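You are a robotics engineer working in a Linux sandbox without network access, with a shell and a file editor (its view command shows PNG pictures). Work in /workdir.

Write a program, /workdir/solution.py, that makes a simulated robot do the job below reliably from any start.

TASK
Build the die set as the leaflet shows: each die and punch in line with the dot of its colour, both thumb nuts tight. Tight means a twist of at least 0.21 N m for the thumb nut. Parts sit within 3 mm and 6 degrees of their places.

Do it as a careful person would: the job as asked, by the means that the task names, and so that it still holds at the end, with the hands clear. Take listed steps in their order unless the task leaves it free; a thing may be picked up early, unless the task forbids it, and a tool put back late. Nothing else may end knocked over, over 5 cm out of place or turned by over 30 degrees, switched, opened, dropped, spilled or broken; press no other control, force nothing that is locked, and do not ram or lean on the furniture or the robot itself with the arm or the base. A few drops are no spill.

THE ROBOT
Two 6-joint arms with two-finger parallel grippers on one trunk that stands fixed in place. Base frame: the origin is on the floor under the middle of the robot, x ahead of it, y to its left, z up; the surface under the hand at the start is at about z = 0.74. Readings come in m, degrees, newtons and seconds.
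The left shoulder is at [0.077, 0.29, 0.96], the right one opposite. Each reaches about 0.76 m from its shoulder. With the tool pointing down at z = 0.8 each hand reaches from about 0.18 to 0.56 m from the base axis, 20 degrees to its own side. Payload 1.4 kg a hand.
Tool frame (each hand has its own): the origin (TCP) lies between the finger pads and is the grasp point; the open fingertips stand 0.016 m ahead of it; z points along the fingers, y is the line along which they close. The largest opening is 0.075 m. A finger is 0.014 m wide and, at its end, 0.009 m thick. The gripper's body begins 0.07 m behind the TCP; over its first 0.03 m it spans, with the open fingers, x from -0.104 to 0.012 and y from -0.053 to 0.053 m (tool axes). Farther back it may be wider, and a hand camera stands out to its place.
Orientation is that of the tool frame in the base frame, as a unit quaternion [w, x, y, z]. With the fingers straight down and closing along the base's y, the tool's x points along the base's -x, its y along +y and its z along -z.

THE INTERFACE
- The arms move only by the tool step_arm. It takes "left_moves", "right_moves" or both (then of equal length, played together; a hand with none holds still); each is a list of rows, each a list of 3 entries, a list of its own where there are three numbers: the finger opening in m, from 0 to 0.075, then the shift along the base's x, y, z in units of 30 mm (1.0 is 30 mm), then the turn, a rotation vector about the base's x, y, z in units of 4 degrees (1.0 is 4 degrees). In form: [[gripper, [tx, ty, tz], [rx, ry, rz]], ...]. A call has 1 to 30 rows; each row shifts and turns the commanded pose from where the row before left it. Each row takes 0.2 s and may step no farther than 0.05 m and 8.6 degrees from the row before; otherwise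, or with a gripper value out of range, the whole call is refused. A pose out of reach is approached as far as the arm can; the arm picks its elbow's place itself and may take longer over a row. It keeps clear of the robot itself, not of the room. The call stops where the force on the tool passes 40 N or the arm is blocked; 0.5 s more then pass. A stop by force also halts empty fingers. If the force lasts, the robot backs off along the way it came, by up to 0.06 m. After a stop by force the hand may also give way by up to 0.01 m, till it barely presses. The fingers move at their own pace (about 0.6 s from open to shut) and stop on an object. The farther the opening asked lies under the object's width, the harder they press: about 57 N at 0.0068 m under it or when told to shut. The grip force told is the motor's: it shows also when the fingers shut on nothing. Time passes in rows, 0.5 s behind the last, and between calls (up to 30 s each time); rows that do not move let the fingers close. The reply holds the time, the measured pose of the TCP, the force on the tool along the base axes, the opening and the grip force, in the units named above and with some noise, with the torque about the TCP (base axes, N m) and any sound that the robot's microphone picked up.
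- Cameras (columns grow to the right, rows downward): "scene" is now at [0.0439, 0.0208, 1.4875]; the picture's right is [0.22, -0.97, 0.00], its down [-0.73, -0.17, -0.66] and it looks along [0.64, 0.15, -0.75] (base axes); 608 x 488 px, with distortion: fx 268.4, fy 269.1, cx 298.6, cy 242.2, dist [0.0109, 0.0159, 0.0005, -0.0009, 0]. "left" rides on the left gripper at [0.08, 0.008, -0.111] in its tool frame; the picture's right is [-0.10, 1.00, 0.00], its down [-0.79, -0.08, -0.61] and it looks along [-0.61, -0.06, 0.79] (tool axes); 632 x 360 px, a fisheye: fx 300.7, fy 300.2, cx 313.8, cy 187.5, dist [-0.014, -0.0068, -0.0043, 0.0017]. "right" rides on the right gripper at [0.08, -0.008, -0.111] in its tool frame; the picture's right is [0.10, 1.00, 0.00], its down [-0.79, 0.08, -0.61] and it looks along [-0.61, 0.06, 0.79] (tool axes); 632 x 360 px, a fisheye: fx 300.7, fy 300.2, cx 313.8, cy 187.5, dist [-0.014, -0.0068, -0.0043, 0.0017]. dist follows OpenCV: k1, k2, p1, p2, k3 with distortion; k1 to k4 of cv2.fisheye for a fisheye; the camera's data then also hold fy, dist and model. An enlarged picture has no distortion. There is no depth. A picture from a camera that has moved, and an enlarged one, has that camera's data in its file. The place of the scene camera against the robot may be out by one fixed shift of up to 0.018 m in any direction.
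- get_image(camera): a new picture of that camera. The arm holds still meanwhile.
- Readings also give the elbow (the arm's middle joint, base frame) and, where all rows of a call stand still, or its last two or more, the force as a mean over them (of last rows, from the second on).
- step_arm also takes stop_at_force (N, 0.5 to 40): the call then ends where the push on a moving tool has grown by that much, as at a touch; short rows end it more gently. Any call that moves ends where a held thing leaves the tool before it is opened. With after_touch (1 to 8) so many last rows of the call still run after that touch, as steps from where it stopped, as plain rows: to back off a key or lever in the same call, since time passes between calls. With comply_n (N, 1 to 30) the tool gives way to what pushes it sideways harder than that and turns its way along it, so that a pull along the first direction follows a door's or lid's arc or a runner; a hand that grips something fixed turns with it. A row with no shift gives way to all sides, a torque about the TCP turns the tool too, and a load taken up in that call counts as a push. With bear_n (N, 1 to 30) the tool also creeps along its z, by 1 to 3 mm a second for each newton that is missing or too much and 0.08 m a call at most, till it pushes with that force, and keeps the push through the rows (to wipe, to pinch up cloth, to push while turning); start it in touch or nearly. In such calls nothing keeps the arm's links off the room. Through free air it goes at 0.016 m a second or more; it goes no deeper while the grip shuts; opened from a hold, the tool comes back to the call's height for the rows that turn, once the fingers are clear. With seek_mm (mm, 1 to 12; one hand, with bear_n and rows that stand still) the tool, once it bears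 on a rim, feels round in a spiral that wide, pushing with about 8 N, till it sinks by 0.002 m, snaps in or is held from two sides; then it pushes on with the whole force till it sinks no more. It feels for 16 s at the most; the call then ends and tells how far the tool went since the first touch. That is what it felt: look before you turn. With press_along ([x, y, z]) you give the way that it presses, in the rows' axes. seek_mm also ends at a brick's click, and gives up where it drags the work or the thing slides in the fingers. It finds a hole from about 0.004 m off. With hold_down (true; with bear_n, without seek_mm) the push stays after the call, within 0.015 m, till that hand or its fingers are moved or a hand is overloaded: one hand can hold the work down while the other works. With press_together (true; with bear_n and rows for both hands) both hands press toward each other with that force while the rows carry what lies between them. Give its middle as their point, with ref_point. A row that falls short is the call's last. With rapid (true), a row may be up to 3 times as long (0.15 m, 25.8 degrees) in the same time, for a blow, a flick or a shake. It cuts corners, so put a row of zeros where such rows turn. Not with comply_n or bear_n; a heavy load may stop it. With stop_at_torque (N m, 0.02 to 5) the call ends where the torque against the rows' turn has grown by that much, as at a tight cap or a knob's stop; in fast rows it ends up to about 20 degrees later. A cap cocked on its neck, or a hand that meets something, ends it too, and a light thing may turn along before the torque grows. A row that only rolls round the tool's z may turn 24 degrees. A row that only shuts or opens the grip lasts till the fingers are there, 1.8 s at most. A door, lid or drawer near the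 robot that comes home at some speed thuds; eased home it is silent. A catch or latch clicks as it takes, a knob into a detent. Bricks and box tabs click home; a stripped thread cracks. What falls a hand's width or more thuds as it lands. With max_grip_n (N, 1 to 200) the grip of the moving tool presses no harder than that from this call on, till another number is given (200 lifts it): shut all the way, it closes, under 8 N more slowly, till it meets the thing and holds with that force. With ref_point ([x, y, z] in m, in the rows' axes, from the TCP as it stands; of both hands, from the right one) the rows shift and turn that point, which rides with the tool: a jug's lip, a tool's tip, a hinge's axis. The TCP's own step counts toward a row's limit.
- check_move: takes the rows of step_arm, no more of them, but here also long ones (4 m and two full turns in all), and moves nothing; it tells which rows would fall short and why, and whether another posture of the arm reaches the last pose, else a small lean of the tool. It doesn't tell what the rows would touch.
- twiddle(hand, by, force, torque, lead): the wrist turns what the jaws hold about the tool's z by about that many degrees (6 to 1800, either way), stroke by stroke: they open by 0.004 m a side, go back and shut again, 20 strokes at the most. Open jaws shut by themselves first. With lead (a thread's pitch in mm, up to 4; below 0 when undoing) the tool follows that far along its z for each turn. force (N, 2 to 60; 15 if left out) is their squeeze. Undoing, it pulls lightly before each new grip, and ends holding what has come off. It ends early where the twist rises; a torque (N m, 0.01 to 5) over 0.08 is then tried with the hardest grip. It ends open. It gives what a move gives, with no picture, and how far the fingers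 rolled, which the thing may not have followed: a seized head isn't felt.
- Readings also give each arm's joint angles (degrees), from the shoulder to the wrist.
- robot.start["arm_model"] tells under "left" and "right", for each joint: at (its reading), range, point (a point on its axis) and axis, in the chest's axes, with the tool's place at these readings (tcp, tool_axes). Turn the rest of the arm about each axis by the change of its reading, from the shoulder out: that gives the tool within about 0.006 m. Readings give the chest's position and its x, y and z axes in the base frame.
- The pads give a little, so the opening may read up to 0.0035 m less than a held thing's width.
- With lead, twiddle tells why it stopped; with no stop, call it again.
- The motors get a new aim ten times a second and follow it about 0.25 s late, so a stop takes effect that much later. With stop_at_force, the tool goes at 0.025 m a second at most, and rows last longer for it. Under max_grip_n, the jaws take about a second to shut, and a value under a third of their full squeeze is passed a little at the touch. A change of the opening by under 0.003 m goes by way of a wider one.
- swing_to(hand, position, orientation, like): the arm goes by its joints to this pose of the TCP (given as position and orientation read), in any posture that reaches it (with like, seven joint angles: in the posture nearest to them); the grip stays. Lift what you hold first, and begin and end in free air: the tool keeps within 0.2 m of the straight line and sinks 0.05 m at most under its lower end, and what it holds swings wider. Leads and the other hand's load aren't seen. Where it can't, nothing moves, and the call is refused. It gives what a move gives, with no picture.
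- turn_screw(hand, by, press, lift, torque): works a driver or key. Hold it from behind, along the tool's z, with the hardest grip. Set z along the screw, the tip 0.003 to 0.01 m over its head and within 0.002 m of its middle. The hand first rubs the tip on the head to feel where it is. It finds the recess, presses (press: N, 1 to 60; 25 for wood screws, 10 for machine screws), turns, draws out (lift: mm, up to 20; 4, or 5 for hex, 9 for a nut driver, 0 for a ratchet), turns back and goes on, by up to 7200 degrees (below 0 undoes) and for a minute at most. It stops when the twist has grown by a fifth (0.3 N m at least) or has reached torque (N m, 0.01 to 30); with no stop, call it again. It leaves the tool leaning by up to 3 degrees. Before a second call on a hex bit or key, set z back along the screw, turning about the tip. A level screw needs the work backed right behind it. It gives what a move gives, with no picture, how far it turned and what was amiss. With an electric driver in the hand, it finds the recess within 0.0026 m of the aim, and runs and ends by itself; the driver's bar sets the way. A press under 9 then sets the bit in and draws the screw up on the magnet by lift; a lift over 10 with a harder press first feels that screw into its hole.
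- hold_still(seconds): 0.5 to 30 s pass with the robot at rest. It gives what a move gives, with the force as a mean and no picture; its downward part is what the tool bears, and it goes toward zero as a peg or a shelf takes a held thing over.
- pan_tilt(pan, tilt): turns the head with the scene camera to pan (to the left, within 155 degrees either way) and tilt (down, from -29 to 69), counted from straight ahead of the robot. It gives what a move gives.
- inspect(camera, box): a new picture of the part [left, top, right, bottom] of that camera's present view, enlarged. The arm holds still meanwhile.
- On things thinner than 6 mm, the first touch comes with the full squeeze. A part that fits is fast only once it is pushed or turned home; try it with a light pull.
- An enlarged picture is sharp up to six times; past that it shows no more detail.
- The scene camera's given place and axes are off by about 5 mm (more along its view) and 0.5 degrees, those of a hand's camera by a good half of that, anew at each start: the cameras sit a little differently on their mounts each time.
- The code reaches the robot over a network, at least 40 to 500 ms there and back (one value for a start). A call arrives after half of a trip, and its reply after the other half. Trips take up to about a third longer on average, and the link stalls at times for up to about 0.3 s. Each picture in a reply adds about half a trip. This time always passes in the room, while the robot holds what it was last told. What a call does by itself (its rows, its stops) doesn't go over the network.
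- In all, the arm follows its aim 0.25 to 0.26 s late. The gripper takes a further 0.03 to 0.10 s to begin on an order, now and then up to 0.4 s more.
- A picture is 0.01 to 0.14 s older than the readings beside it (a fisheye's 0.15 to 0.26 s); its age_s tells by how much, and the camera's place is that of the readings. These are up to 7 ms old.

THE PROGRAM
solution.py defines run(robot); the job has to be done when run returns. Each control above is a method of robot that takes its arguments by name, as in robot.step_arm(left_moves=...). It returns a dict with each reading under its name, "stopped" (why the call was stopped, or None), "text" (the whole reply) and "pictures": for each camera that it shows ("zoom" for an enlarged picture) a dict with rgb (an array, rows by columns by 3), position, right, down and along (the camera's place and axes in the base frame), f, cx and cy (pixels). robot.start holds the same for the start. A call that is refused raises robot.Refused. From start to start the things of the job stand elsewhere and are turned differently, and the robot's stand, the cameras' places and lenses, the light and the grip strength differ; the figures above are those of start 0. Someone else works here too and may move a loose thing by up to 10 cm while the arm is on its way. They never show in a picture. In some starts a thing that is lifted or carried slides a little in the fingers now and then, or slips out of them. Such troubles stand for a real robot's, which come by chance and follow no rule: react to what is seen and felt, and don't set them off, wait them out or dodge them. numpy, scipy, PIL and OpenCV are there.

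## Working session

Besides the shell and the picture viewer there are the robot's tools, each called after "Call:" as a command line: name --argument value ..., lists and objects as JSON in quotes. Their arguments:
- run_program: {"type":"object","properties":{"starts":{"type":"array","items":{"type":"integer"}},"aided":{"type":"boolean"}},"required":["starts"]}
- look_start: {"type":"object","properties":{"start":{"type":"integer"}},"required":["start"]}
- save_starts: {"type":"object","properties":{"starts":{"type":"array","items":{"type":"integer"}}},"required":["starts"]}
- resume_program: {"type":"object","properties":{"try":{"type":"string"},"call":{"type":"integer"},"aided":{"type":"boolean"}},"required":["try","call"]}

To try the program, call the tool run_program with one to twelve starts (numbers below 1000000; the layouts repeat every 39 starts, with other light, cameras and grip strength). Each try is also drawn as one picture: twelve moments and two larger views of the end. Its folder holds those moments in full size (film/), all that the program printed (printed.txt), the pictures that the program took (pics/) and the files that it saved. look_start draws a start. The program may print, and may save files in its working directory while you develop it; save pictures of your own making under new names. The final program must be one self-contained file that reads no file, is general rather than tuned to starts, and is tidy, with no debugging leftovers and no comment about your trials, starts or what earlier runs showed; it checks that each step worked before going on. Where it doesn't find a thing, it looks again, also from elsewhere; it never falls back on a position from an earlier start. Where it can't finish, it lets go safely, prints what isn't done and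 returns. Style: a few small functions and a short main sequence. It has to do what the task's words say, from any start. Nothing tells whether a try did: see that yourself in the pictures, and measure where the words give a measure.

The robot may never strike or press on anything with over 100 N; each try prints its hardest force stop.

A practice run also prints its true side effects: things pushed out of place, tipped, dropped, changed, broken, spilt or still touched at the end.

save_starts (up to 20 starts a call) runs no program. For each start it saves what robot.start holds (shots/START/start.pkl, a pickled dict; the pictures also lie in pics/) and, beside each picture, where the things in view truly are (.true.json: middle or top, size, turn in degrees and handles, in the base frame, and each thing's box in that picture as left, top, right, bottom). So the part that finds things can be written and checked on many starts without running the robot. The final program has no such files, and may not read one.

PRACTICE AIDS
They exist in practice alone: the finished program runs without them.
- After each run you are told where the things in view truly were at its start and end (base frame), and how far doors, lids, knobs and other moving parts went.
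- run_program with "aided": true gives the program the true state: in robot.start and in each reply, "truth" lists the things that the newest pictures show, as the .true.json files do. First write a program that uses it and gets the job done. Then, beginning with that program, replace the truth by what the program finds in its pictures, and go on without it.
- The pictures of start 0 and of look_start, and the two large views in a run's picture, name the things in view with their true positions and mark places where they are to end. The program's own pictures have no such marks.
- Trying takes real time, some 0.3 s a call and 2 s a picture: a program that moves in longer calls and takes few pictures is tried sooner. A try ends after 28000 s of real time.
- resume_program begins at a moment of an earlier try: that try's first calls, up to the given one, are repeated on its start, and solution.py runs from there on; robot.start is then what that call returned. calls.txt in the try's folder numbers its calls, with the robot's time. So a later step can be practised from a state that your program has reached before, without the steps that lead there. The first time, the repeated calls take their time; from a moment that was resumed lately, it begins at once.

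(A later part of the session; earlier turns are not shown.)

Call:
run_program --starts '[0,1,2,4,6,8,11,16]' --aided true

```text
start 0: the program ran to its end; ended at 1329 s after 801 calls; force stops 0; side effects: none; picture: runs/031_start0/film.png
truly, at the start (base frame, m): die set base middle [0.438, 0.145, 0.804], turned -70.0 degrees; green die middle [0.385, -0.012, 0.752], turned 67.0 degrees; green punch middle [0.537, -0.145, 0.777], turned -102.0 degrees; red die middle [0.502, -0.097, 0.798], turned -102.0 degrees; red punch middle [0.52, -0.223, 0.777], turned -102.0 degrees; yellow die middle [0.477, -0.214, 0.798], turned -102.0 degrees; yellow punch middle [0.545, -0.106, 0.777], turned -102.0 degrees; blue die middle [0.647, -0.099, 0.752], turned -85.0 degrees; blue punch middle [0.528, -0.184, 0.777], turned -102.0 degrees; black stripper plate middle [0.498, 0.553, 0.756], turned -88.0 degrees; silver punch plate middle [0.574, 0.555, 0.757], turned -88.0 degrees; orange top plate middle [0.416, 0.6, 0.758], turned 86.0 degrees; bronze spacer middle [0.721, -0.112, 0.748], turned 26.0 degrees; purple spring middle [0.505, -0.307, 0.756], turned -63.0 degrees; bronze spacer middle [0.646, -0.244, 0.748], turned -6.0 degrees; purple spring middle [0.494, -0.017, 0.756], turned 74.0 degrees
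truly, at the end (base frame, m): die set base middle [0.438, 0.145, 0.804], turned -70.0 degrees; green die middle [0.426, 0.18, 0.764], turned 177.0 degrees; red punch middle [0.434, 0.157, 0.809], turned -104.0 degrees; yellow die middle [0.442, 0.133, 0.764], turned -154.0 degrees; blue punch middle [0.451, 0.11, 0.809], turned -57.0 degrees; black stripper plate middle [0.438, 0.145, 0.784], turned -70.0 degrees; silver punch plate middle [0.438, 0.145, 0.825], turned -70.0 degrees; orange top plate middle [0.437, 0.145, 0.852], turned -71.0 degrees; purple spring middle [0.46, 0.086, 0.804], turned -12.0 degrees; thumb nut middle [0.417, 0.204, 0.859], turned 144.0 degrees; thumb nut middle [0.458, 0.087, 0.874], turned -94.0 degrees; yellow cloth middle [0.243, -0.605, 0.755]
55 the red die is not where it was
751 the black nut is not seen on its stud
765 the black nut is not seen on its stud
778 the black nut is not seen on its stud
791 the black nut is not seen on its stud
799 STOP the black nut is not tight
undone [] [True, False]
cpu 181

start 1: the program ran to its end; ended at 29 s after 15 calls; force stops 0; side effects: none; picture: runs/031_start1/film.png
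truly, at the start (base frame, m): die set base middle [0.311, 0.404, 0.804], turned 89.0 degrees; green die middle [0.477, -0.002, 0.752], turned 93.0 degrees; green punch middle [0.395, -0.048, 0.777], turned -81.0 degrees; red die middle [0.345, -0.016, 0.798], turned -81.0 degrees; red punch middle [0.408, -0.127, 0.777], turned -81.0 degrees; yellow die middle [0.365, -0.134, 0.798], turned -81.0 degrees; yellow punch middle [0.389, -0.009, 0.777], turned -81.0 degrees; blue die middle [0.271, -0.063, 0.752], turned 88.0 degrees; blue punch middle [0.402, -0.087, 0.777], turned -81.0 degrees; black stripper plate middle [0.343, 0.644, 0.756], turned -90.0 degrees; silver punch plate middle [0.419, 0.644, 0.757], turned -90.0 degrees; orange top plate middle [0.267, 0.643, 0.758], turned -90.0 degrees; bronze spacer middle [0.337, 0.242, 0.748], turned 49.0 degrees; purple spring middle [0.249, 0.02, 0.756], turned -134.0 degrees; bronze spacer middle [0.247, 0.084, 0.748], turned -90.0 degrees; purple spring middle [0.286, 0.211, 0.756], turned 178.0 degrees
truly, at the end (base frame, m): die set base middle [0.311, 0.404, 0.804], turned 89.0 degrees; green die middle [0.477, -0.002, 0.752], turned 93.0 degrees; green punch middle [0.395, -0.048, 0.777], turned -81.0 degrees; red die middle [0.345, -0.016, 0.798], turned -81.0 degrees; red punch middle [0.408, -0.127, 0.777], turned -81.0 degrees; yellow die middle [0.365, -0.134, 0.798], turned -81.0 degrees; yellow punch middle [0.389, -0.009, 0.777], turned -81.0 degrees; blue die middle [0.271, -0.063, 0.752], turned 88.0 degrees; blue punch middle [0.402, -0.087, 0.777], turned -81.0 degrees; black stripper plate middle [0.343, 0.644, 0.756], turned -90.0 degrees; silver punch plate middle [0.419, 0.644,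 0.757], turned -90.0 degrees; orange top plate middle [0.267, 0.643, 0.758], turned -90.0 degrees; bronze spacer middle [0.337, 0.242, 0.748], turned 49.0 degrees; purple spring middle [0.249, 0.02, 0.756], turned -134.0 degrees; bronze spacer middle [0.247, 0.084, 0.748], turned -90.0 degrees; purple spring middle [0.286, 0.211, 0.756], turned 178.0 degrees
EXC 15 Trouble('the right arm is held up')
cpu 9

start 2: the program ran to its end; ended at 271 s after 157 calls; force stops 0; side effects: none; picture: runs/031_start2/film.png
truly, at the start (base frame, m): die set base middle [0.396, 0.217, 0.804], turned 40.0 degrees; green die middle [0.616, -0.209, 0.752], turned 59.0 degrees; green punch middle [0.482, -0.239, 0.777], turned -70.0 degrees; red die middle [0.427, -0.216, 0.798], turned -70.0 degrees; red punch middle [0.509, -0.314, 0.777], turned -70.0 degrees; yellow die middle [0.468, -0.329, 0.798], turned -70.0 degrees; yellow punch middle [0.468, -0.201, 0.777], turned -70.0 degrees; blue die middle [0.346, -0.264, 0.752], turned 94.0 degrees; blue punch middle [0.495, -0.276, 0.777], turned -70.0 degrees; black stripper plate middle [0.443, 0.458, 0.756], turned -96.0 degrees; silver punch plate middle [0.518, 0.45, 0.757], turned -96.0 degrees; orange top plate middle [0.367, 0.466, 0.758], turned -96.0 degrees; bronze spacer middle [0.413, 0.031, 0.748], turned 6.0 degrees; purple spring middle [0.348, -0.208, 0.756], turned -141.0 degrees; bronze spacer middle [0.362, 0.032, 0.748], turned 32.0 degrees; purple spring middle [0.407, -0.125, 0.756], turned 123.0 degrees
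truly, at the end (base frame, m): die set base middle [0.396, 0.217, 0.804], turned 40.0 degrees; green die middle [0.616, -0.209, 0.752], turned 59.0 degrees; green punch middle [0.482, -0.239, 0.777], turned -70.0 degrees; red die middle [0.386, 0.209, 0.764], turned -63.0 degrees; red punch middle [0.509, -0.314, 0.777], turned -70.0 degrees; yellow die middle [0.32, -0.087, 0.752], turned -122.0 degrees; yellow punch middle [0.468, -0.201, 0.777], turned -70.0 degrees; blue die middle [0.346, -0.264, 0.752], turned 94.0 degrees; blue punch middle [0.495, -0.276, 0.777], turned -70.0 degrees; black stripper plate middle [0.443, 0.458, 0.756], turned -96.0 degrees; silver punch plate middle [0.518, 0.45, 0.757], turned -96.0 degrees; orange top plate middle [0.367, 0.466, 0.758], turned -96.0 degrees; bronze spacer middle [0.413, 0.031, 0.748], turned 6.0 degrees; purple spring middle [0.348, -0.208, 0.756], turned -141.0 degrees; bronze spacer middle [0.362, 0.032, 0.748], turned 32.0 degrees; purple spring middle [0.407, -0.125, 0.756], turned 123.0 degrees
98 the right arm stopped in row 1 (right hand): the held thing left the tool; the commanded pose is now the measured one
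106 the yellow die cannot be reached
113 the yellow die cannot be reached
119 the yellow die cannot be reached
124 the yellow die cannot be reached
134 the yellow die cannot be reached
140 the yellow die cannot be reached
145 the yellow die cannot be reached
155 the yellow die cannot be reached
155 STOP the yellow die is not in its place
undone ['silver punch plate', 'black stripper plate', 'orange top plate', 'green die', 'yellow die', 'blue die', 'green punch', 'red punch', 'yellow punch', 'blue punch', 'bronze spacer', 'purple spring', 'black nut', 'bronze spacer', 'purple spring', 'black nut'] [False, False]
cpu 77

start 4: the program ran to its end; ended at 796 s after 427 calls; force stops 3, the hardest at 40 N; side effects: none; picture: runs/031_start4/film.png
truly, at the start (base frame, m): die set base middle [0.371, 0.28, 0.804], turned -109.0 degrees; green die middle [0.395, 0.129, 0.752], turned 180.0 degrees; green punch middle [0.434, -0.077, 0.777], turned -80.0 degrees; red die middle [0.384, -0.045, 0.798], turned -80.0 degrees; red punch middle [0.448, -0.156, 0.777], turned -80.0 degrees; yellow die middle [0.405, -0.163, 0.798], turned -80.0 degrees; yellow punch middle [0.427, -0.038, 0.777], turned -80.0 degrees; blue die middle [0.549, -0.226, 0.752], turned -30.0 degrees; blue punch middle [0.441, -0.116, 0.777], turned -80.0 degrees; black stripper plate middle [0.462, 0.6, 0.756], turned -67.0 degrees; silver punch plate middle [0.532, 0.63, 0.757], turned -67.0 degrees; orange top plate middle [0.305, 0.628, 0.746], turned 72.0 degrees; bronze spacer middle [0.267, 0.405, 0.748], turned 78.0 degrees; purple spring middle [0.508, -0.041, 0.756], turned 42.0 degrees; bronze spacer middle [0.528, -0.129, 0.748], turned 62.0 degrees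; purple spring middle [0.285, -0.054, 0.756], turned 116.0 degrees
truly, at the end (base frame, m): die set base middle [0.371, 0.28, 0.804], turned -109.0 degrees; green die middle [0.383, 0.316, 0.764], turned -148.0 degrees; green punch middle [0.434, -0.077, 0.777], turned -80.0 degrees; red die middle [0.375, 0.292, 0.764], turned 27.0 degrees; red punch middle [0.448, -0.156, 0.777], turned -80.0 degrees; yellow die middle [0.367, 0.269, 0.764], turned 106.0 degrees; yellow punch middle [0.427, -0.037, 0.777], turned -80.0 degrees; blue die middle [0.358, 0.244, 0.764], turned 98.0 degrees; blue punch middle [0.441, -0.116, 0.777], turned -80.0 degrees; black stripper plate middle [0.371, 0.28, 0.784], turned 71.0 degrees; silver punch plate middle [0.539, 0.634, 0.757], turned -68.0 degrees; orange top plate middle [0.305, 0.628, 0.746], turned 72.0 degrees; bronze spacer middle [0.391, 0.34, 0.772], turned 61.0 degrees; purple spring middle [0.392, 0.339, 0.804], turned 94.0 degrees; bronze spacer middle [0.35, 0.221, 0.772], turned 47.0 degrees; purple spring middle [0.35, 0.22, 0.804], turned -145.0 degrees
281 the left arm is held up
357 the left arm is held up
358 the left arm stopped in row 1 (left hand): the force on the tool passed its limit at 40 N (the readings are from after the stop); the commanded pose is now the measured one
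370 the left arm is held up
373 the left arm stopped in row 2 (left hand): the force on the tool passed its limit at 40 N (the readings are from after the stop); the commanded pose is now the measured one
383 the left arm is held up
385 the left arm stopped in row 10 (left hand): the force on the tool passed its limit at 40 N (the readings are from after the stop); the commanded pose is now the measured one
397 the silver punch plate is not where it was
409 the silver punch plate is not where it was
423 the silver punch plate is not where it was
423 STOP the silver punch plate is not in its place
undone ['silver punch plate', 'orange top plate', 'green punch', 'red punch', 'yellow punch', 'blue punch', 'black nut', 'black nut'] [False, False]
cpu 106

start 6: the program ran to its end; ended at 28 s after 15 calls; force stops 0; side effects: none; picture: runs/031_start6/film.png
truly, at the start (base frame, m): die set base middle [0.294, 0.325, 0.804], turned 69.0 degrees; green die middle [0.573, -0.208, 0.752], turned 95.0 degrees; green punch middle [0.414, -0.085, 0.777], turned -97.0 degrees; red die middle [0.375, -0.039, 0.798], turned -97.0 degrees; red punch middle [0.404, -0.164, 0.777], turned -97.0 degrees; yellow die middle [0.361, -0.159, 0.798], turned -97.0 degrees; yellow punch middle [0.419, -0.045, 0.777], turned -97.0 degrees; blue die middle [0.23, 0.198, 0.752], turned 106.0 degrees; blue punch middle [0.409, -0.124, 0.777], turned -97.0 degrees; black stripper plate middle [0.349, 0.55, 0.756], turned -79.0 degrees; silver punch plate middle [0.423, 0.565, 0.757], turned -79.0 degrees; orange top plate middle [0.274, 0.535, 0.758], turned -79.0 degrees; bronze spacer middle [0.268, -0.141, 0.748], turned 108.0 degrees; purple spring middle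 [0.217, -0.198, 0.756], turned 124.0 degrees; bronze spacer middle [0.278, -0.078, 0.748], turned 26.0 degrees; purple spring middle [0.494, -0.058, 0.756], turned 26.0 degrees
truly, at the end (base frame, m): die set base middle [0.294, 0.325, 0.804], turned 69.0 degrees; green die middle [0.573, -0.208, 0.752], turned 95.0 degrees; green punch middle [0.414, -0.085, 0.777], turned -97.0 degrees; red die middle [0.375, -0.039, 0.798], turned -97.0 degrees; red punch middle [0.404, -0.164, 0.777], turned -97.0 degrees; yellow die middle [0.361, -0.159, 0.798], turned -97.0 degrees; yellow punch middle [0.419, -0.045, 0.777], turned -97.0 degrees; blue die middle [0.23, 0.198, 0.752], turned 106.0 degrees; blue punch middle [0.409, -0.124, 0.777], turned -97.0 degrees; black stripper plate middle [0.349, 0.55, 0.756], turned -79.0 degrees; silver punch plate middle [0.423, 0.565, 0.757], turned -79.0 degrees; orange top plate middle [0.274, 0.535, 0.758], turned -79.0 degrees; bronze spacer middle [0.268, -0.141, 0.748], turned 108.0 degrees; purple spring middle [0.217, -0.198, 0.756], turned 124.0 degrees; bronze spacer middle [0.278, -0.078, 0.748], turned 26.0 degrees; purple spring middle [0.494, -0.058, 0.756], turned 26.0 degrees
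EXC 15 Trouble('the right arm is held up')
cpu 9

start 8: the program ran to its end; ended at 1057 s after 669 calls; force stops 0; side effects: none; picture: runs/031_start8/film.png
truly, at the start (base frame, m): die set base middle [0.289, 0.235, 0.804], turned 52.0 degrees; green die middle [0.281, 0.062, 0.752], turned -51.0 degrees; green punch middle [0.432, -0.174, 0.777], turned -87.0 degrees; red die middle [0.386, -0.137, 0.798], turned -87.0 degrees; red punch middle [0.436, -0.254, 0.777], turned -87.0 degrees; yellow die middle [0.392, -0.256, 0.798], turned -87.0 degrees; yellow punch middle [0.429, -0.134, 0.777], turned -87.0 degrees; blue die middle [0.528, -0.094, 0.752], turned -15.0 degrees; blue punch middle [0.434, -0.214, 0.777], turned -87.0 degrees; black stripper plate middle [0.403, 0.497, 0.756], turned -102.0 degrees; silver punch plate middle [0.477, 0.481, 0.757], turned -102.0 degrees; orange top plate middle [0.341, 0.535, 0.758], turned -96.0 degrees; bronze spacer middle [0.321, 0.019, 0.748], turned 73.0 degrees; purple spring middle [0.289, 0.111, 0.756], turned -111.0 degrees; bronze spacer middle [0.317, -0.324, 0.748], turned 73.0 degrees; purple spring middle [0.366, -0.045, 0.756], turned -98.0 degrees
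truly, at the end (base frame, m): die set base middle [0.289, 0.235, 0.804], turned 52.0 degrees; green die middle [0.266, 0.206, 0.764], turned 151.0 degrees; green punch middle [0.265, 0.206, 0.81], turned -92.0 degrees; red die middle [0.281, 0.225, 0.764], turned 55.0 degrees; red punch middle [0.281, 0.225, 0.81], turned -91.0 degrees; yellow die middle [0.296, 0.246, 0.764], turned 84.0 degrees; yellow punch middle [0.296, 0.245, 0.809], turned 16.0 degrees; blue punch middle [0.311, 0.265, 0.81], turned -52.0 degrees; black stripper plate middle [0.289, 0.236, 0.784], turned -128.0 degrees; silver punch plate middle [0.288, 0.236, 0.825], turned -128.0 degrees; orange top plate middle [0.289, 0.235, 0.846], turned -128.0 degrees; bronze spacer middle [0.25, 0.185, 0.772], turned 163.0 degrees; purple spring middle [0.327, 0.285, 0.804], turned -84.0 degrees; bronze spacer middle [0.327, 0.286, 0.772], turned -48.0 degrees; purple spring middle [0.251, 0.185, 0.804], turned 13.0 degrees; thumb nut middle [0.556, -0.204, 0.748], turned -165.0 degrees
138 the grip on the blue die failed
450 the red punch cannot be put down as it is held
647 the black nut cannot be put down as it is held
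650 the black nut cannot be reached
652 the black nut cannot be reached
654 the black nut cannot be reached
656 the black nut cannot be reached
658 the black nut cannot be reached
660 the black nut cannot be reached
662 the black nut cannot be reached
664 the black nut cannot be reached
664 STOP the black nut is not in its place
666 the black nut cannot be reached
undone ['black nut'] [False, False]
cpu 165

start 11: the program ran to its end; ended at 802 s after 523 calls; force stops 2, the hardest at 40 N; side effects: none; picture: runs/031_start11/film.png
truly, at the start (base frame, m): die set base middle [0.398, 0.196, 0.804], turned -64.0 degrees; green die middle [0.403, 0.031, 0.752], turned 171.0 degrees; green punch middle [0.547, -0.203, 0.777], turned -87.0 degrees; red die middle [0.501, -0.166, 0.798], turned -87.0 degrees; red punch middle [0.552, -0.283, 0.777], turned -87.0 degrees; yellow die middle [0.508, -0.285, 0.798], turned -87.0 degrees; yellow punch middle [0.545, -0.163, 0.777], turned -87.0 degrees; blue die middle [0.359, -0.363, 0.752], turned -73.0 degrees; blue punch middle [0.549, -0.243, 0.777], turned -87.0 degrees; black stripper plate middle [0.441, 0.449, 0.756], turned -91.0 degrees; silver punch plate middle [0.517, 0.448, 0.757], turned -91.0 degrees; orange top plate middle [0.347, 0.417, 0.757], turned -62.0 degrees; bronze spacer middle [0.465, -0.081, 0.748], turned 2.0 degrees; purple spring middle [0.442, -0.382, 0.756], turned 152.0 degrees; bronze spacer middle [0.405, -0.22, 0.748], turned 146.0 degrees; purple spring middle [0.683, -0.165, 0.756], turned 11.0 degrees
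truly, at the end (base frame, m): die set base middle [0.398, 0.196, 0.804], turned -64.0 degrees; green die middle [0.381, 0.23, 0.764], turned 115.0 degrees; green punch middle [0.381, 0.229, 0.81], turned -77.0 degrees; red die middle [0.392, 0.208, 0.764], turned -27.0 degrees; red punch middle [0.482, 0.246, 0.77], turned -51.0 degrees; yellow die middle [0.403, 0.185, 0.764], turned 4.0 degrees; yellow punch middle [0.545, -0.163, 0.777], turned -87.0 degrees; blue die middle [0.414, 0.163, 0.764], turned 168.0 degrees; blue punch middle [0.549, -0.243, 0.777], turned -87.0 degrees; black stripper plate middle [0.398, 0.197, 0.784], turned 116.0 degrees; silver punch plate middle [0.398, 0.196, 0.825], turned 116.0 degrees; orange top plate middle [0.347, 0.417, 0.757], turned -62.0 degrees; purple spring middle [0.37, 0.253, 0.804], turned -140.0 degrees; bronze spacer middle [0.37, 0.253, 0.772], turned 146.0 degrees; thumb nut middle [0.649, -0.225, 0.748], turned 149.0 degrees; thumb nut middle [0.381, -0.032, 0.748], turned -112.0 degrees
344 the right arm stopped in row 10 (right hand): the force on the tool passed its limit at 40 N (the readings are from after the stop); the commanded pose is now the measured one
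356 the right arm stopped in row 9 (right hand): the force on the tool passed its limit at 40 N (the readings are from after the stop); the commanded pose is now the measured one
367 the right arm is held up
503 the silver punch plate is not where it was
505 the red punch cannot be reached
507 the red punch cannot be reached
509 the red punch cannot be reached
511 the red punch cannot be reached
513 the red punch cannot be reached
515 the red punch cannot be reached
517 the red punch cannot be reached
519 the red punch cannot be reached
519 STOP the red punch is not in its place
521 the red punch cannot be reached
undone ['orange top plate', 'red punch', 'yellow punch', 'blue punch', 'black nut', 'black nut'] [False, False]
cpu 152

start 16: the program ran to its end; ended at 682 s after 455 calls; force stops 0; side effects: none; picture: runs/031_start16/film.png
truly, at the start (base frame, m): die set base middle [0.461, 0.288, 0.804], turned -91.0 degrees; green die middle [0.383, -0.051, 0.752], turned -70.0 degrees; green punch middle [0.499, 0.023, 0.777], turned -82.0 degrees; red die middle [0.449, 0.056, 0.798], turned -82.0 degrees; red punch middle [0.51, -0.056, 0.777], turned -82.0 degrees; yellow die middle [0.466, -0.062, 0.798], turned -82.0 degrees; yellow punch middle [0.493, 0.063, 0.777], turned -82.0 degrees; blue die middle [0.521, -0.191, 0.752], turned -62.0 degrees; blue punch middle [0.504, -0.016, 0.777], turned -82.0 degrees; black stripper plate middle [0.562, 0.575, 0.756], turned -89.0 degrees; silver punch plate middle [0.638, 0.576, 0.757], turned -89.0 degrees; orange top plate middle [0.481, 0.619, 0.758], turned -99.0 degrees; bronze spacer middle [0.374, 0.16, 0.748], turned -46.0 degrees; purple spring middle [0.504, -0.147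, 0.756], turned -109.0 degrees; bronze spacer middle [0.465, -0.221, 0.748], turned 65.0 degrees; purple spring middle [0.627, -0.16, 0.756], turned -44.0 degrees
truly, at the end (base frame, m): die set base middle [0.461, 0.288, 0.804], turned -91.0 degrees; green die middle [0.462, 0.326, 0.764], turned 10.0 degrees; green punch middle [0.499, 0.023, 0.777], turned -82.0 degrees; red die middle [0.461, 0.301, 0.764], turned 20.0 degrees; red punch middle [0.51, -0.056, 0.777], turned -82.0 degrees; yellow die middle [0.461, 0.276, 0.764], turned -134.0 degrees; yellow punch middle [0.493, 0.063, 0.777], turned -82.0 degrees; blue die middle [0.46, 0.25, 0.764], turned 16.0 degrees; blue punch middle [0.504, -0.016, 0.777], turned -82.0 degrees; black stripper plate middle [0.461, 0.288, 0.784], turned -91.0 degrees; silver punch plate middle [0.638, 0.576, 0.757], turned -89.0 degrees; orange top plate middle [0.481, 0.619, 0.758], turned -99.0 degrees; bronze spacer middle [0.46, 0.225, 0.772], turned -45.0 degrees; purple spring middle [0.462, 0.351, 0.804], turned -73.0 degrees; bronze spacer middle [0.462, 0.351, 0.772], turned 145.0 degrees; purple spring middle [0.46, 0.225, 0.804], turned -6.0 degrees
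270 the left arm stopped in row 5 (left hand): the held thing left the tool; the commanded pose is now the measured one
394 the silver punch plate cannot be reached
402 the silver punch plate cannot be reached
410 the silver punch plate cannot be reached
417 the silver punch plate cannot be reached
423 the silver punch plate cannot be reached
431 the silver punch plate cannot be reached
438 the silver punch plate cannot be reached
444 the silver punch plate cannot be reached
452 the silver punch plate cannot be reached
452 STOP the silver punch plate is not in its place
undone ['silver punch plate', 'orange top plate', 'green punch', 'red punch', 'yellow punch', 'blue punch', 'black nut', 'black nut'] [False, False]
cpu 96
```

```bash
cd /workdir && wc -l src/* && cat src/60_arm*
```

```text
  160 src/10_geometry.py
  161 src/20_shapes.py
  148 src/30_belief.py
  244 src/40_vision.py
  238 src/50_world.py
  289 src/60_arm.py
  218 src/70_plan.py
  329 src/80_job.py
   78 src/85_nuts.py
   35 src/90_main.py
 1900 total

# ---------------------------------------------------------------- moving an arm

PARKED = np.array([-85, -10, 110, 80, 90, 0]) * DEG
JOINT_LAG = np.array([0.25, 0.2, 0.2, 0.33, 0.38, 0.35]) * DEG
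LAG_BY_LOAD = np.array([0, 0.056, 0.045, 0.1, 0.1, 0.1]) * DEG
JOINT_GIVE = 1 / np.array([80, 80, 80, 40, 10, 10])
FULL_OPENING, RUNG = 75 * MM, 8 * MM
WRIST_BALLS = np.array([[0, 0, 0, 45], [-35, 0, 35, 38], [-62, 0, 74, 42]]) * MM


@cache
def hand_cloud(opening):
    """Balls (x, y, z, radius) that stand for the gripper, with the opening in mm."""
    steps = [box((back, front), side * (opening / 2 + np.array([0, thickness])), zs)
             for back, front, thickness, *zs in FINGER_STEPS for side in (-1, 1)]
    solids, balls = steps + [PALM, SLIDE], []
    for solid, (spacing, radius) in zip(solids, 4 * [(4.5 * MM, 0)] + 8 * [(6.5 * MM, 0.5 * MM)]):
        points = solid.skin(spacing)
        depths = [(points @ other.planes[:, :3].T + other.planes[:, 3]).max(1) for other in solids]
        balls += [[*point, radius] for point in points[(np.array(depths) < 0.01 * MM).sum(0) == 1]]
    camera = [[88, y, -121, 17] for y in (-7, 7)] + [[x, 0, -123, 11] for x in range(0, 80, 13)]
    return np.vstack([balls, np.array(camera + [[-44, 0, z, 40] for z in (-115, -140, -170)]) * MM])


def clearances(points, radii, solids, reach=25 * MM):
    """For each set of balls and each solid near any of them, the distance between them, up to the reach."""
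    rows, grown = [np.full(len(points), reach)], reach + radii
    low, high = (points - grown[:, None]).min(1), (points + grown[:, None]).max(1)
    for solid, pose in solids:
        corners = carry(pose, solid.corners)
        least, most = corners.min(0), corners.max(0)
        sets = np.flatnonzero(((low < most) & (high > least)).all(1))
        if len(sets):
            near = np.ones((len(sets), len(radii)), bool)
            for axis in (X, Y, Z):
                near &= np.abs(points[sets, :, axis] - (least + most)[axis] / 2) < (most - least)[axis] / 2 + grown
            which, ball = np.nonzero(near)
            planes = solid.planes @ inv(pose)
            distances = (planes[:, :3] @ points[sets[which], ball].T + planes[:, 3:]).max(0) - radii[ball]
            rows.append(np.full(len(points), reach))
            np.minimum.at(rows[-1], sets[which], distances)
    return np.array(rows).T


class Arm:
    def __init__(self, robot, world, name):
        self.robot, self.world, self.name, self.side = robot, world, name, SIDES[name]
        self.aim, self.moves = self.read_pose(robot.start), 4
        self.tool = Tool(world.belief, self.side, self.read_joints(robot.start))
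        self.lens = robot.start["pictures"][name]
        self.camera = Frame(world.belief, self.tool, inv(self.aim) @ camera_pose(self.lens), sigmas(3, 0.35))
        self.opening = self.width = FULL_OPENING
        self.held = None

    def read_pose(self, reply):
        w, x, y, z = reply[f"{self.name}_orientation"]
        return make_pose(reply[f"{self.name}_position"], Rotation.from_quat([x, y, z, w]))

    def read_joints(self, reply):
        """The joint readings, made finer by the reading of the tool's pose."""
        q = np.delete(reply[f"{self.name}_joint angles"], 2) * DEG
        frames, weights = links(self.side, q), 0.03 * DEG / sigmas(0.05, 0.07)
        twists = joint_twists(self.side, frames) * weights[:, None]
        rest = gap(self.read_pose(reply), frames[-1]) * weights
        return q + np.linalg.solve(twists.T @ twists + np.eye(6), twists.T @ rest)

    def read(self, reply):
        self.tool.moved(self.read_joints(reply))
        self.width = reply[f"{self.name}_width"]

    def resume(self, reply):
        """Goes on from where a call that ends by itself has left the hand."""
        self.read(reply)
        self.aim, self.moves = self.read_pose(reply), 0

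    def blinds(self):
        opening = round(self.width / MM)
        return [PALM, *finger(-1, opening), *finger(1, opening)]

    def rows_to(self, poses):
        """Rows that lead the aim through the poses, in steps that the robot takes without rounding."""
        rows, grain = [], sigmas(0.1, 0.01)
        for pose in poses:
            step = gap(pose, self.aim)
            for left in range(int(max(norm(step[:3]) / (49 * MM), norm(step[3:]) / (8.4 * DEG))) + 1, 0, -1):
                step = (gap(pose, self.aim) / left / grain).round() * grain
                rows.append([float(self.opening), (step[:3] / 0.03).tolist(), (step[3:] / (4 * DEG)).tolist()])
                self.aim = nudge(self.aim, step)
        return rows

    def send(self, poses, **stops):
        """Leads the aim through the poses; tells whether it stopped at a twist that it was told to stop at."""
        rows = self.rows_to(poses)
        for first in range(0, len(rows), 30):
            reply = self.robot.step_arm(**{f"{self.name}_moves": rows[first:first + 30]}, **stops)
            if reply["stopped"]:
                self.resume(reply)
                if stops and ("torque" in reply["stopped"] or "twist" in reply["stopped"]):
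                    return True
                raise Trouble(f"the {self.name} arm {reply['stopped']}")
            self.read(reply)
        return False

    def lag(self, q):
        """How far friction lets each joint trail its aim."""
        return JOINT_LAG + LAG_BY_LOAD * np.abs(self.tool.torques(q))

    def droop(self, q):
        """How far the load draws each joint off its aim."""
        return JOINT_GIVE * load_torques(self.side, links(self.side, q), *self.tool.load)

    def follow(self, path, stride, free=True, **stops):
        """Leads the joints along the path, allowing for lag and droop; free moves show where the aim truly is."""
        start, runs = self.tool.q, path - path[np.maximum(np.arange(len(path)) - 3, 0)]
        leads = self.lag(path[-1]) * np.sign(runs) * (np.abs(runs) > 0.05 * DEG)
        aims = path + leads - [self.droop(q) for q in path]
        aims[0], lead = joints_for(self.side, self.aim)[0], leads[-1]
        aims = np.clip(aims, *(JOINT_RANGE + [0.3 * DEG, -0.3 * DEG]).T)
        aims[:, 2] = np.maximum(aims[:, 2], FOREARM_BEND + DEG)
        poses = links(self.side, spaced(self.side, aims, stride))[-1]
        stopped = self.send([*poses[1:], poses[-1]], **stops)
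        if free:
            if norm(gap(*links(self.side, np.array([path[-1], self.tool.q]))[-1])[:3]) > 25 * MM:
                raise Trouble(f"the {self.name} arm is held up")
            strain, lag = aims[-1] + self.droop(path[-1]) - self.tool.q, self.lag(self.tool.q)
            slid = (np.abs(self.tool.q - start) > 0.4 * DEG) & (lead != 0)
            surplus = strain - np.where(slid, lead, np.clip(strain, -lag, lag))
            self.aim = links(self.side, aims[-1] - surplus / min(self.moves + 1, 5))[-1]
            self.moves += slid.sum() > 2
        return stopped

    def sweep(self, poses, stride, free=True, **stops):
        """Moves the tool along a curve, given by poses that lie close together."""
        ways = np.sign(np.gradient(self.tool.rough_joints(poses)[0], axis=0))
        return self.follow(np.array(list(map(self.tool.exact_joints, poses, ways))), stride, free, **stops)

    def joints_to(self, pose):
        rough = self.tool.exact_joints(pose, self.tool.way)
        return self.tool.exact_joints(pose, np.clip(self.tool.way + (rough - self.tool.q) / (0.25 * DEG), -1, 1))

    def slide(self, pose, stride=15 * MM, free=True):
        """Moves the tool along a straight line to the pose."""
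        here, end = self.tool.pose, self.joints_to(pose)
        twist = gap(pose, here)
        shares = np.linspace(0, 1, int(norm(twist[:3]) / (8 * MM)) + 2)
        path = self.tool.rough_joints(np.array([nudge(here, twist * share) for share in shares]))[0]
        path += np.outer(1 - shares, self.tool.q - path[0]) + np.outer(shares, end - path[-1])
        self.follow(path, stride, free)

    def miss(self, pose, point):
        """How far a point of the tool is from where the pose would have it."""
        return (carry(pose, point[None]) - carry(self.tool.pose, point[None]))[0]

    def settle(self, pose, across, up=1.5 * MM, point=np.zeros(3), tries=5):
        """Brings the tool to the pose, within the given distances across and up."""
        for _ in range(tries):
            miss = self.miss(pose, point)
            if norm(miss[:2]) < across and abs(miss[Z]) < up and norm(gap(pose, self.tool.pose)[3:]) < 1.2 * DEG:
                return True
            self.slide(pose)
        return False

    def rise(self, height, stride=15 * MM):
        self.slide(up(height, self.tool.pose), stride)

    def stir(self, radius):
        """Leads the aim twice round a small level circle."""
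        angles = np.arange(12) * 60 * DEG
        self.send([*shift(radius * np.cos(angles), radius * np.sin(angles)) @ self.aim, self.aim])

    def grip(self, opening):
        self.opening = opening
        self.send([self.aim])

    def gaps(self, tools, balls, solids):
        """The distances of the solids from the wrist and from these balls of the tool, at each of its poses."""
        wrists = links(self.side, joints_for(self.side, tools)[0])[3]
        points = [carry(poses.astype(np.float32), cloud[:, :3].astype(np.float32))
                  for poses, cloud in ((tools, balls), (wrists, WRIST_BALLS))]
        return clearances(np.concatenate(points, 1), np.r_[balls[:, 3], WRIST_BALLS[:, 3]], solids)

    def room(self, path, solids):
        """The least distance of the arm and its load from the solids, at each of these joint readings."""
        tools = links(self.side, path + self.world.belief.mean[self.tool.offset])[-1]
        balls = hand_cloud(round((self.width if self.held else max(self.opening, self.width)) / MM))
        if self.held:
            load = carry(self.held.seen_from(self.tool)[0], self.held.shape.skin)
            balls = np.vstack([balls, np.c_[load, np.zeros(len(load))]])
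        return self.gaps(self.tool.locate(path[-1], np.zeros(6))[0] @ inv(tools[-1]) @ tools, balls, solids).min(1)

    def ladder(self, q, solids):
        """A way up from these joint readings: straight if that is clear, else bending back to where there is room."""
        frames, (ups, backs) = links(self.side, q), np.mgrid[:21, :21] * RUNG
        poses = shift(-backs * frames[0][X, X], -backs * frames[0][Y, X], ups) @ frames[-1]
        limits = np.minimum(JOINT_RANGE[:, 0] + [0, 0, 20 * DEG, 0, 0, 0], q), np.maximum(JOINT_RANGE[:, 1] - 3 * DEG, q)
        cells = np.clip(joints_for(self.side, poses)[0], *limits)
        room = self.room(cells[:, 0], solids)
        if (room > min(room[0] - 1 * MM, 15 * MM)).all():
            return cells[:, 0]
        room = self.room(cells.reshape(-1, 6), solids).reshape(ups.shape)
        tolls = 1 + (12 * MM / np.maximum(room - min(room[0, 0], 0) + 1 * MM, 0.05 * MM)) ** 2
        ways = {(0, 0): (0, [(0, 0)])}
        for i, j in list(np.ndindex(ups.shape))[1:]:
            cost, way = min(ways[cell] for cell in ((i - 1, j), (i, j - 1), (i - 1, j - 1)) if cell in ways)
            ways[i, j] = cost + tolls[i, j], way + [(i, j)]
        return np.array([cells[cell] for cell in min(ways[len(ups) - 1, j] for j in range(len(ups)))[1]])

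    def squeeze(self, path, solids):
        """The room along the path, and how far it falls short of what is wanted; less is wanted near its ends."""
        places, room = links(self.side, path)[-1][:, :3, 3], self.room(path, solids)
        from_ends = norm(places[:, None, :2] - places[[0, -1], :2], axis=2)
        wanted = np.minimum((room[[0, -1]] - 3 * MM + 0.4 * from_ends).min(1), 22 * MM)
        return room, ((wanted - room) / np.maximum(room - np.minimum(wanted, 0) + 3 * MM, 1e-6)).max()

    def travel(self, goal):
        """Goes by the joints to these readings on the lowest way that is clear, slowly where it is narrow."""
        solids, best = self.world.solids(self.held), (None, np.inf, None)
        ascent, descent = (drawn_in(self.ladder(q, solids)) for q in (self.tool.q, goal))
        for out, back in sorted(product(range(0, len(ascent), 5), range(0, len(descent), 5)), key=sum):
            path = spaced(self.side, np.vstack([ascent[:out + 1], descent[back::-1]]), 10 * MM)
            best = min(best, (*self.squeeze(path, solids), path), key=lambda way: way[1])
            if best[1] <= 0:
                break
        room, shortfall, path = best
        if shortfall > 30:
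            raise Trouble(f"there is no clear way for the {self.name} arm")
        to_go = np.linspace(4 * MM * len(path), 0, len(path))
        strides = np.minimum(4 * MM + 1.6 * minimum_filter1d(room, 3), 8 * MM + to_go)
        self.follow(path, np.clip(strides, 10 * MM, (32 if self.held else 42) * MM))

    def way_out(self, q):
        """The rungs up from these joint readings to where there is room."""
        solids = self.world.solids(self.held)
        rungs = self.ladder(q, solids)
        return rungs[:1 + np.argmax(np.minimum(self.room(rungs, solids), 15 * MM))]

    def retreat(self):
        rungs = self.way_out(self.tool.q)
        if len(rungs) > 1:
            self.follow(rungs, 12 * MM)

    def is_parked(self):
        return np.abs(self.tool.q - PARKED).max() < 3 * DEG

    def park(self):
        if not self.is_parked():
            self.travel(PARKED)

    def view(self, points, least=190):
        """An enlarged picture round these points of the base frame."""
        rays = carry(inv(self.camera.pose), points)
        aside = norm(rays[:, :2], axis=1, keepdims=True) + 1e-9
        pixels = [self.lens["cx"], self.lens["cy"]] + self.lens["f"] * np.arctan2(aside, rays[:, 2:]) * rays[:, :2] / aside
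        size = np.array(self.lens["rgb"].shape[1::-1]) - 1
        pixels = np.clip(pixels, 0, size)
        half = np.clip(np.ptp(pixels, axis=0).max() + 30, least, size.min()) / 2
        middle = np.clip((pixels.min(0) + pixels.max(0)) / 2, half, size - half)
        area = np.r_[middle - half, middle + half].round().astype(int).tolist()
        return as_view(self.robot.inspect(camera=self.name, box=area)["pictures"]["zoom"], self.camera)

    def see_fingers(self):
        """Learns from the open fingers' outline how the camera sits on the hand."""
        view = self.view(carry(self.tool.pose, box((0, 1), (-45, 45), (-10, 20)).corners))
        guess, jacobian = self.tool.seen_from(self.camera)
        fit = Fitter(view, FINGER_OUTLINES, None, guess, self.tool.doubt(self.camera), []).run()
        if fit.score > SURE_FIT:
            self.world.belief.learn(jacobian, fit.information, fit.pull)
        return fit.score > SURE_FIT


def drawn_in(path):
    """The joint path, carried on till the arm is folded as when it is parked."""
    return np.vstack([path[:-1], np.linspace(path[-1], np.r_[path[-1, 0], PARKED[1:4], path[-1, 4:]], 11)])


def spaced(side, path, stride):
    """The joint path in even rows, none of which takes the tool farther than the stride or turns it much."""
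    shares = np.linspace(0, len(path) - 1, 8 * len(path) + 17)
    fine = np.array([np.interp(shares, np.arange(len(path)), column) for column in path.T]).T
    poses = links(side, fine)[-1]
    shifts = norm(np.diff(poses[:, :3, 3], axis=0), axis=1)
    turns = norm(np.diff(poses[:, :3, :3], axis=0), axis=(1, 2)) / np.sqrt(2)
    strides = np.interp(shares[1:], np.arange(len(path)), np.broadcast_to(stride, len(path)))
    turns = np.maximum(turns, 0.85 * np.abs(np.diff(fine, axis=0)).max(1))
    rows = np.r_[0, np.cumsum(np.maximum(shifts / strides, turns / np.minimum(7.5 * DEG, strides / 0.11)) + 1e-9)]
    marks = np.linspace(0, rows[-1], int(rows[-1]) + 2)
    return np.array([np.interp(marks, rows, column) for column in fine.T]).T
```

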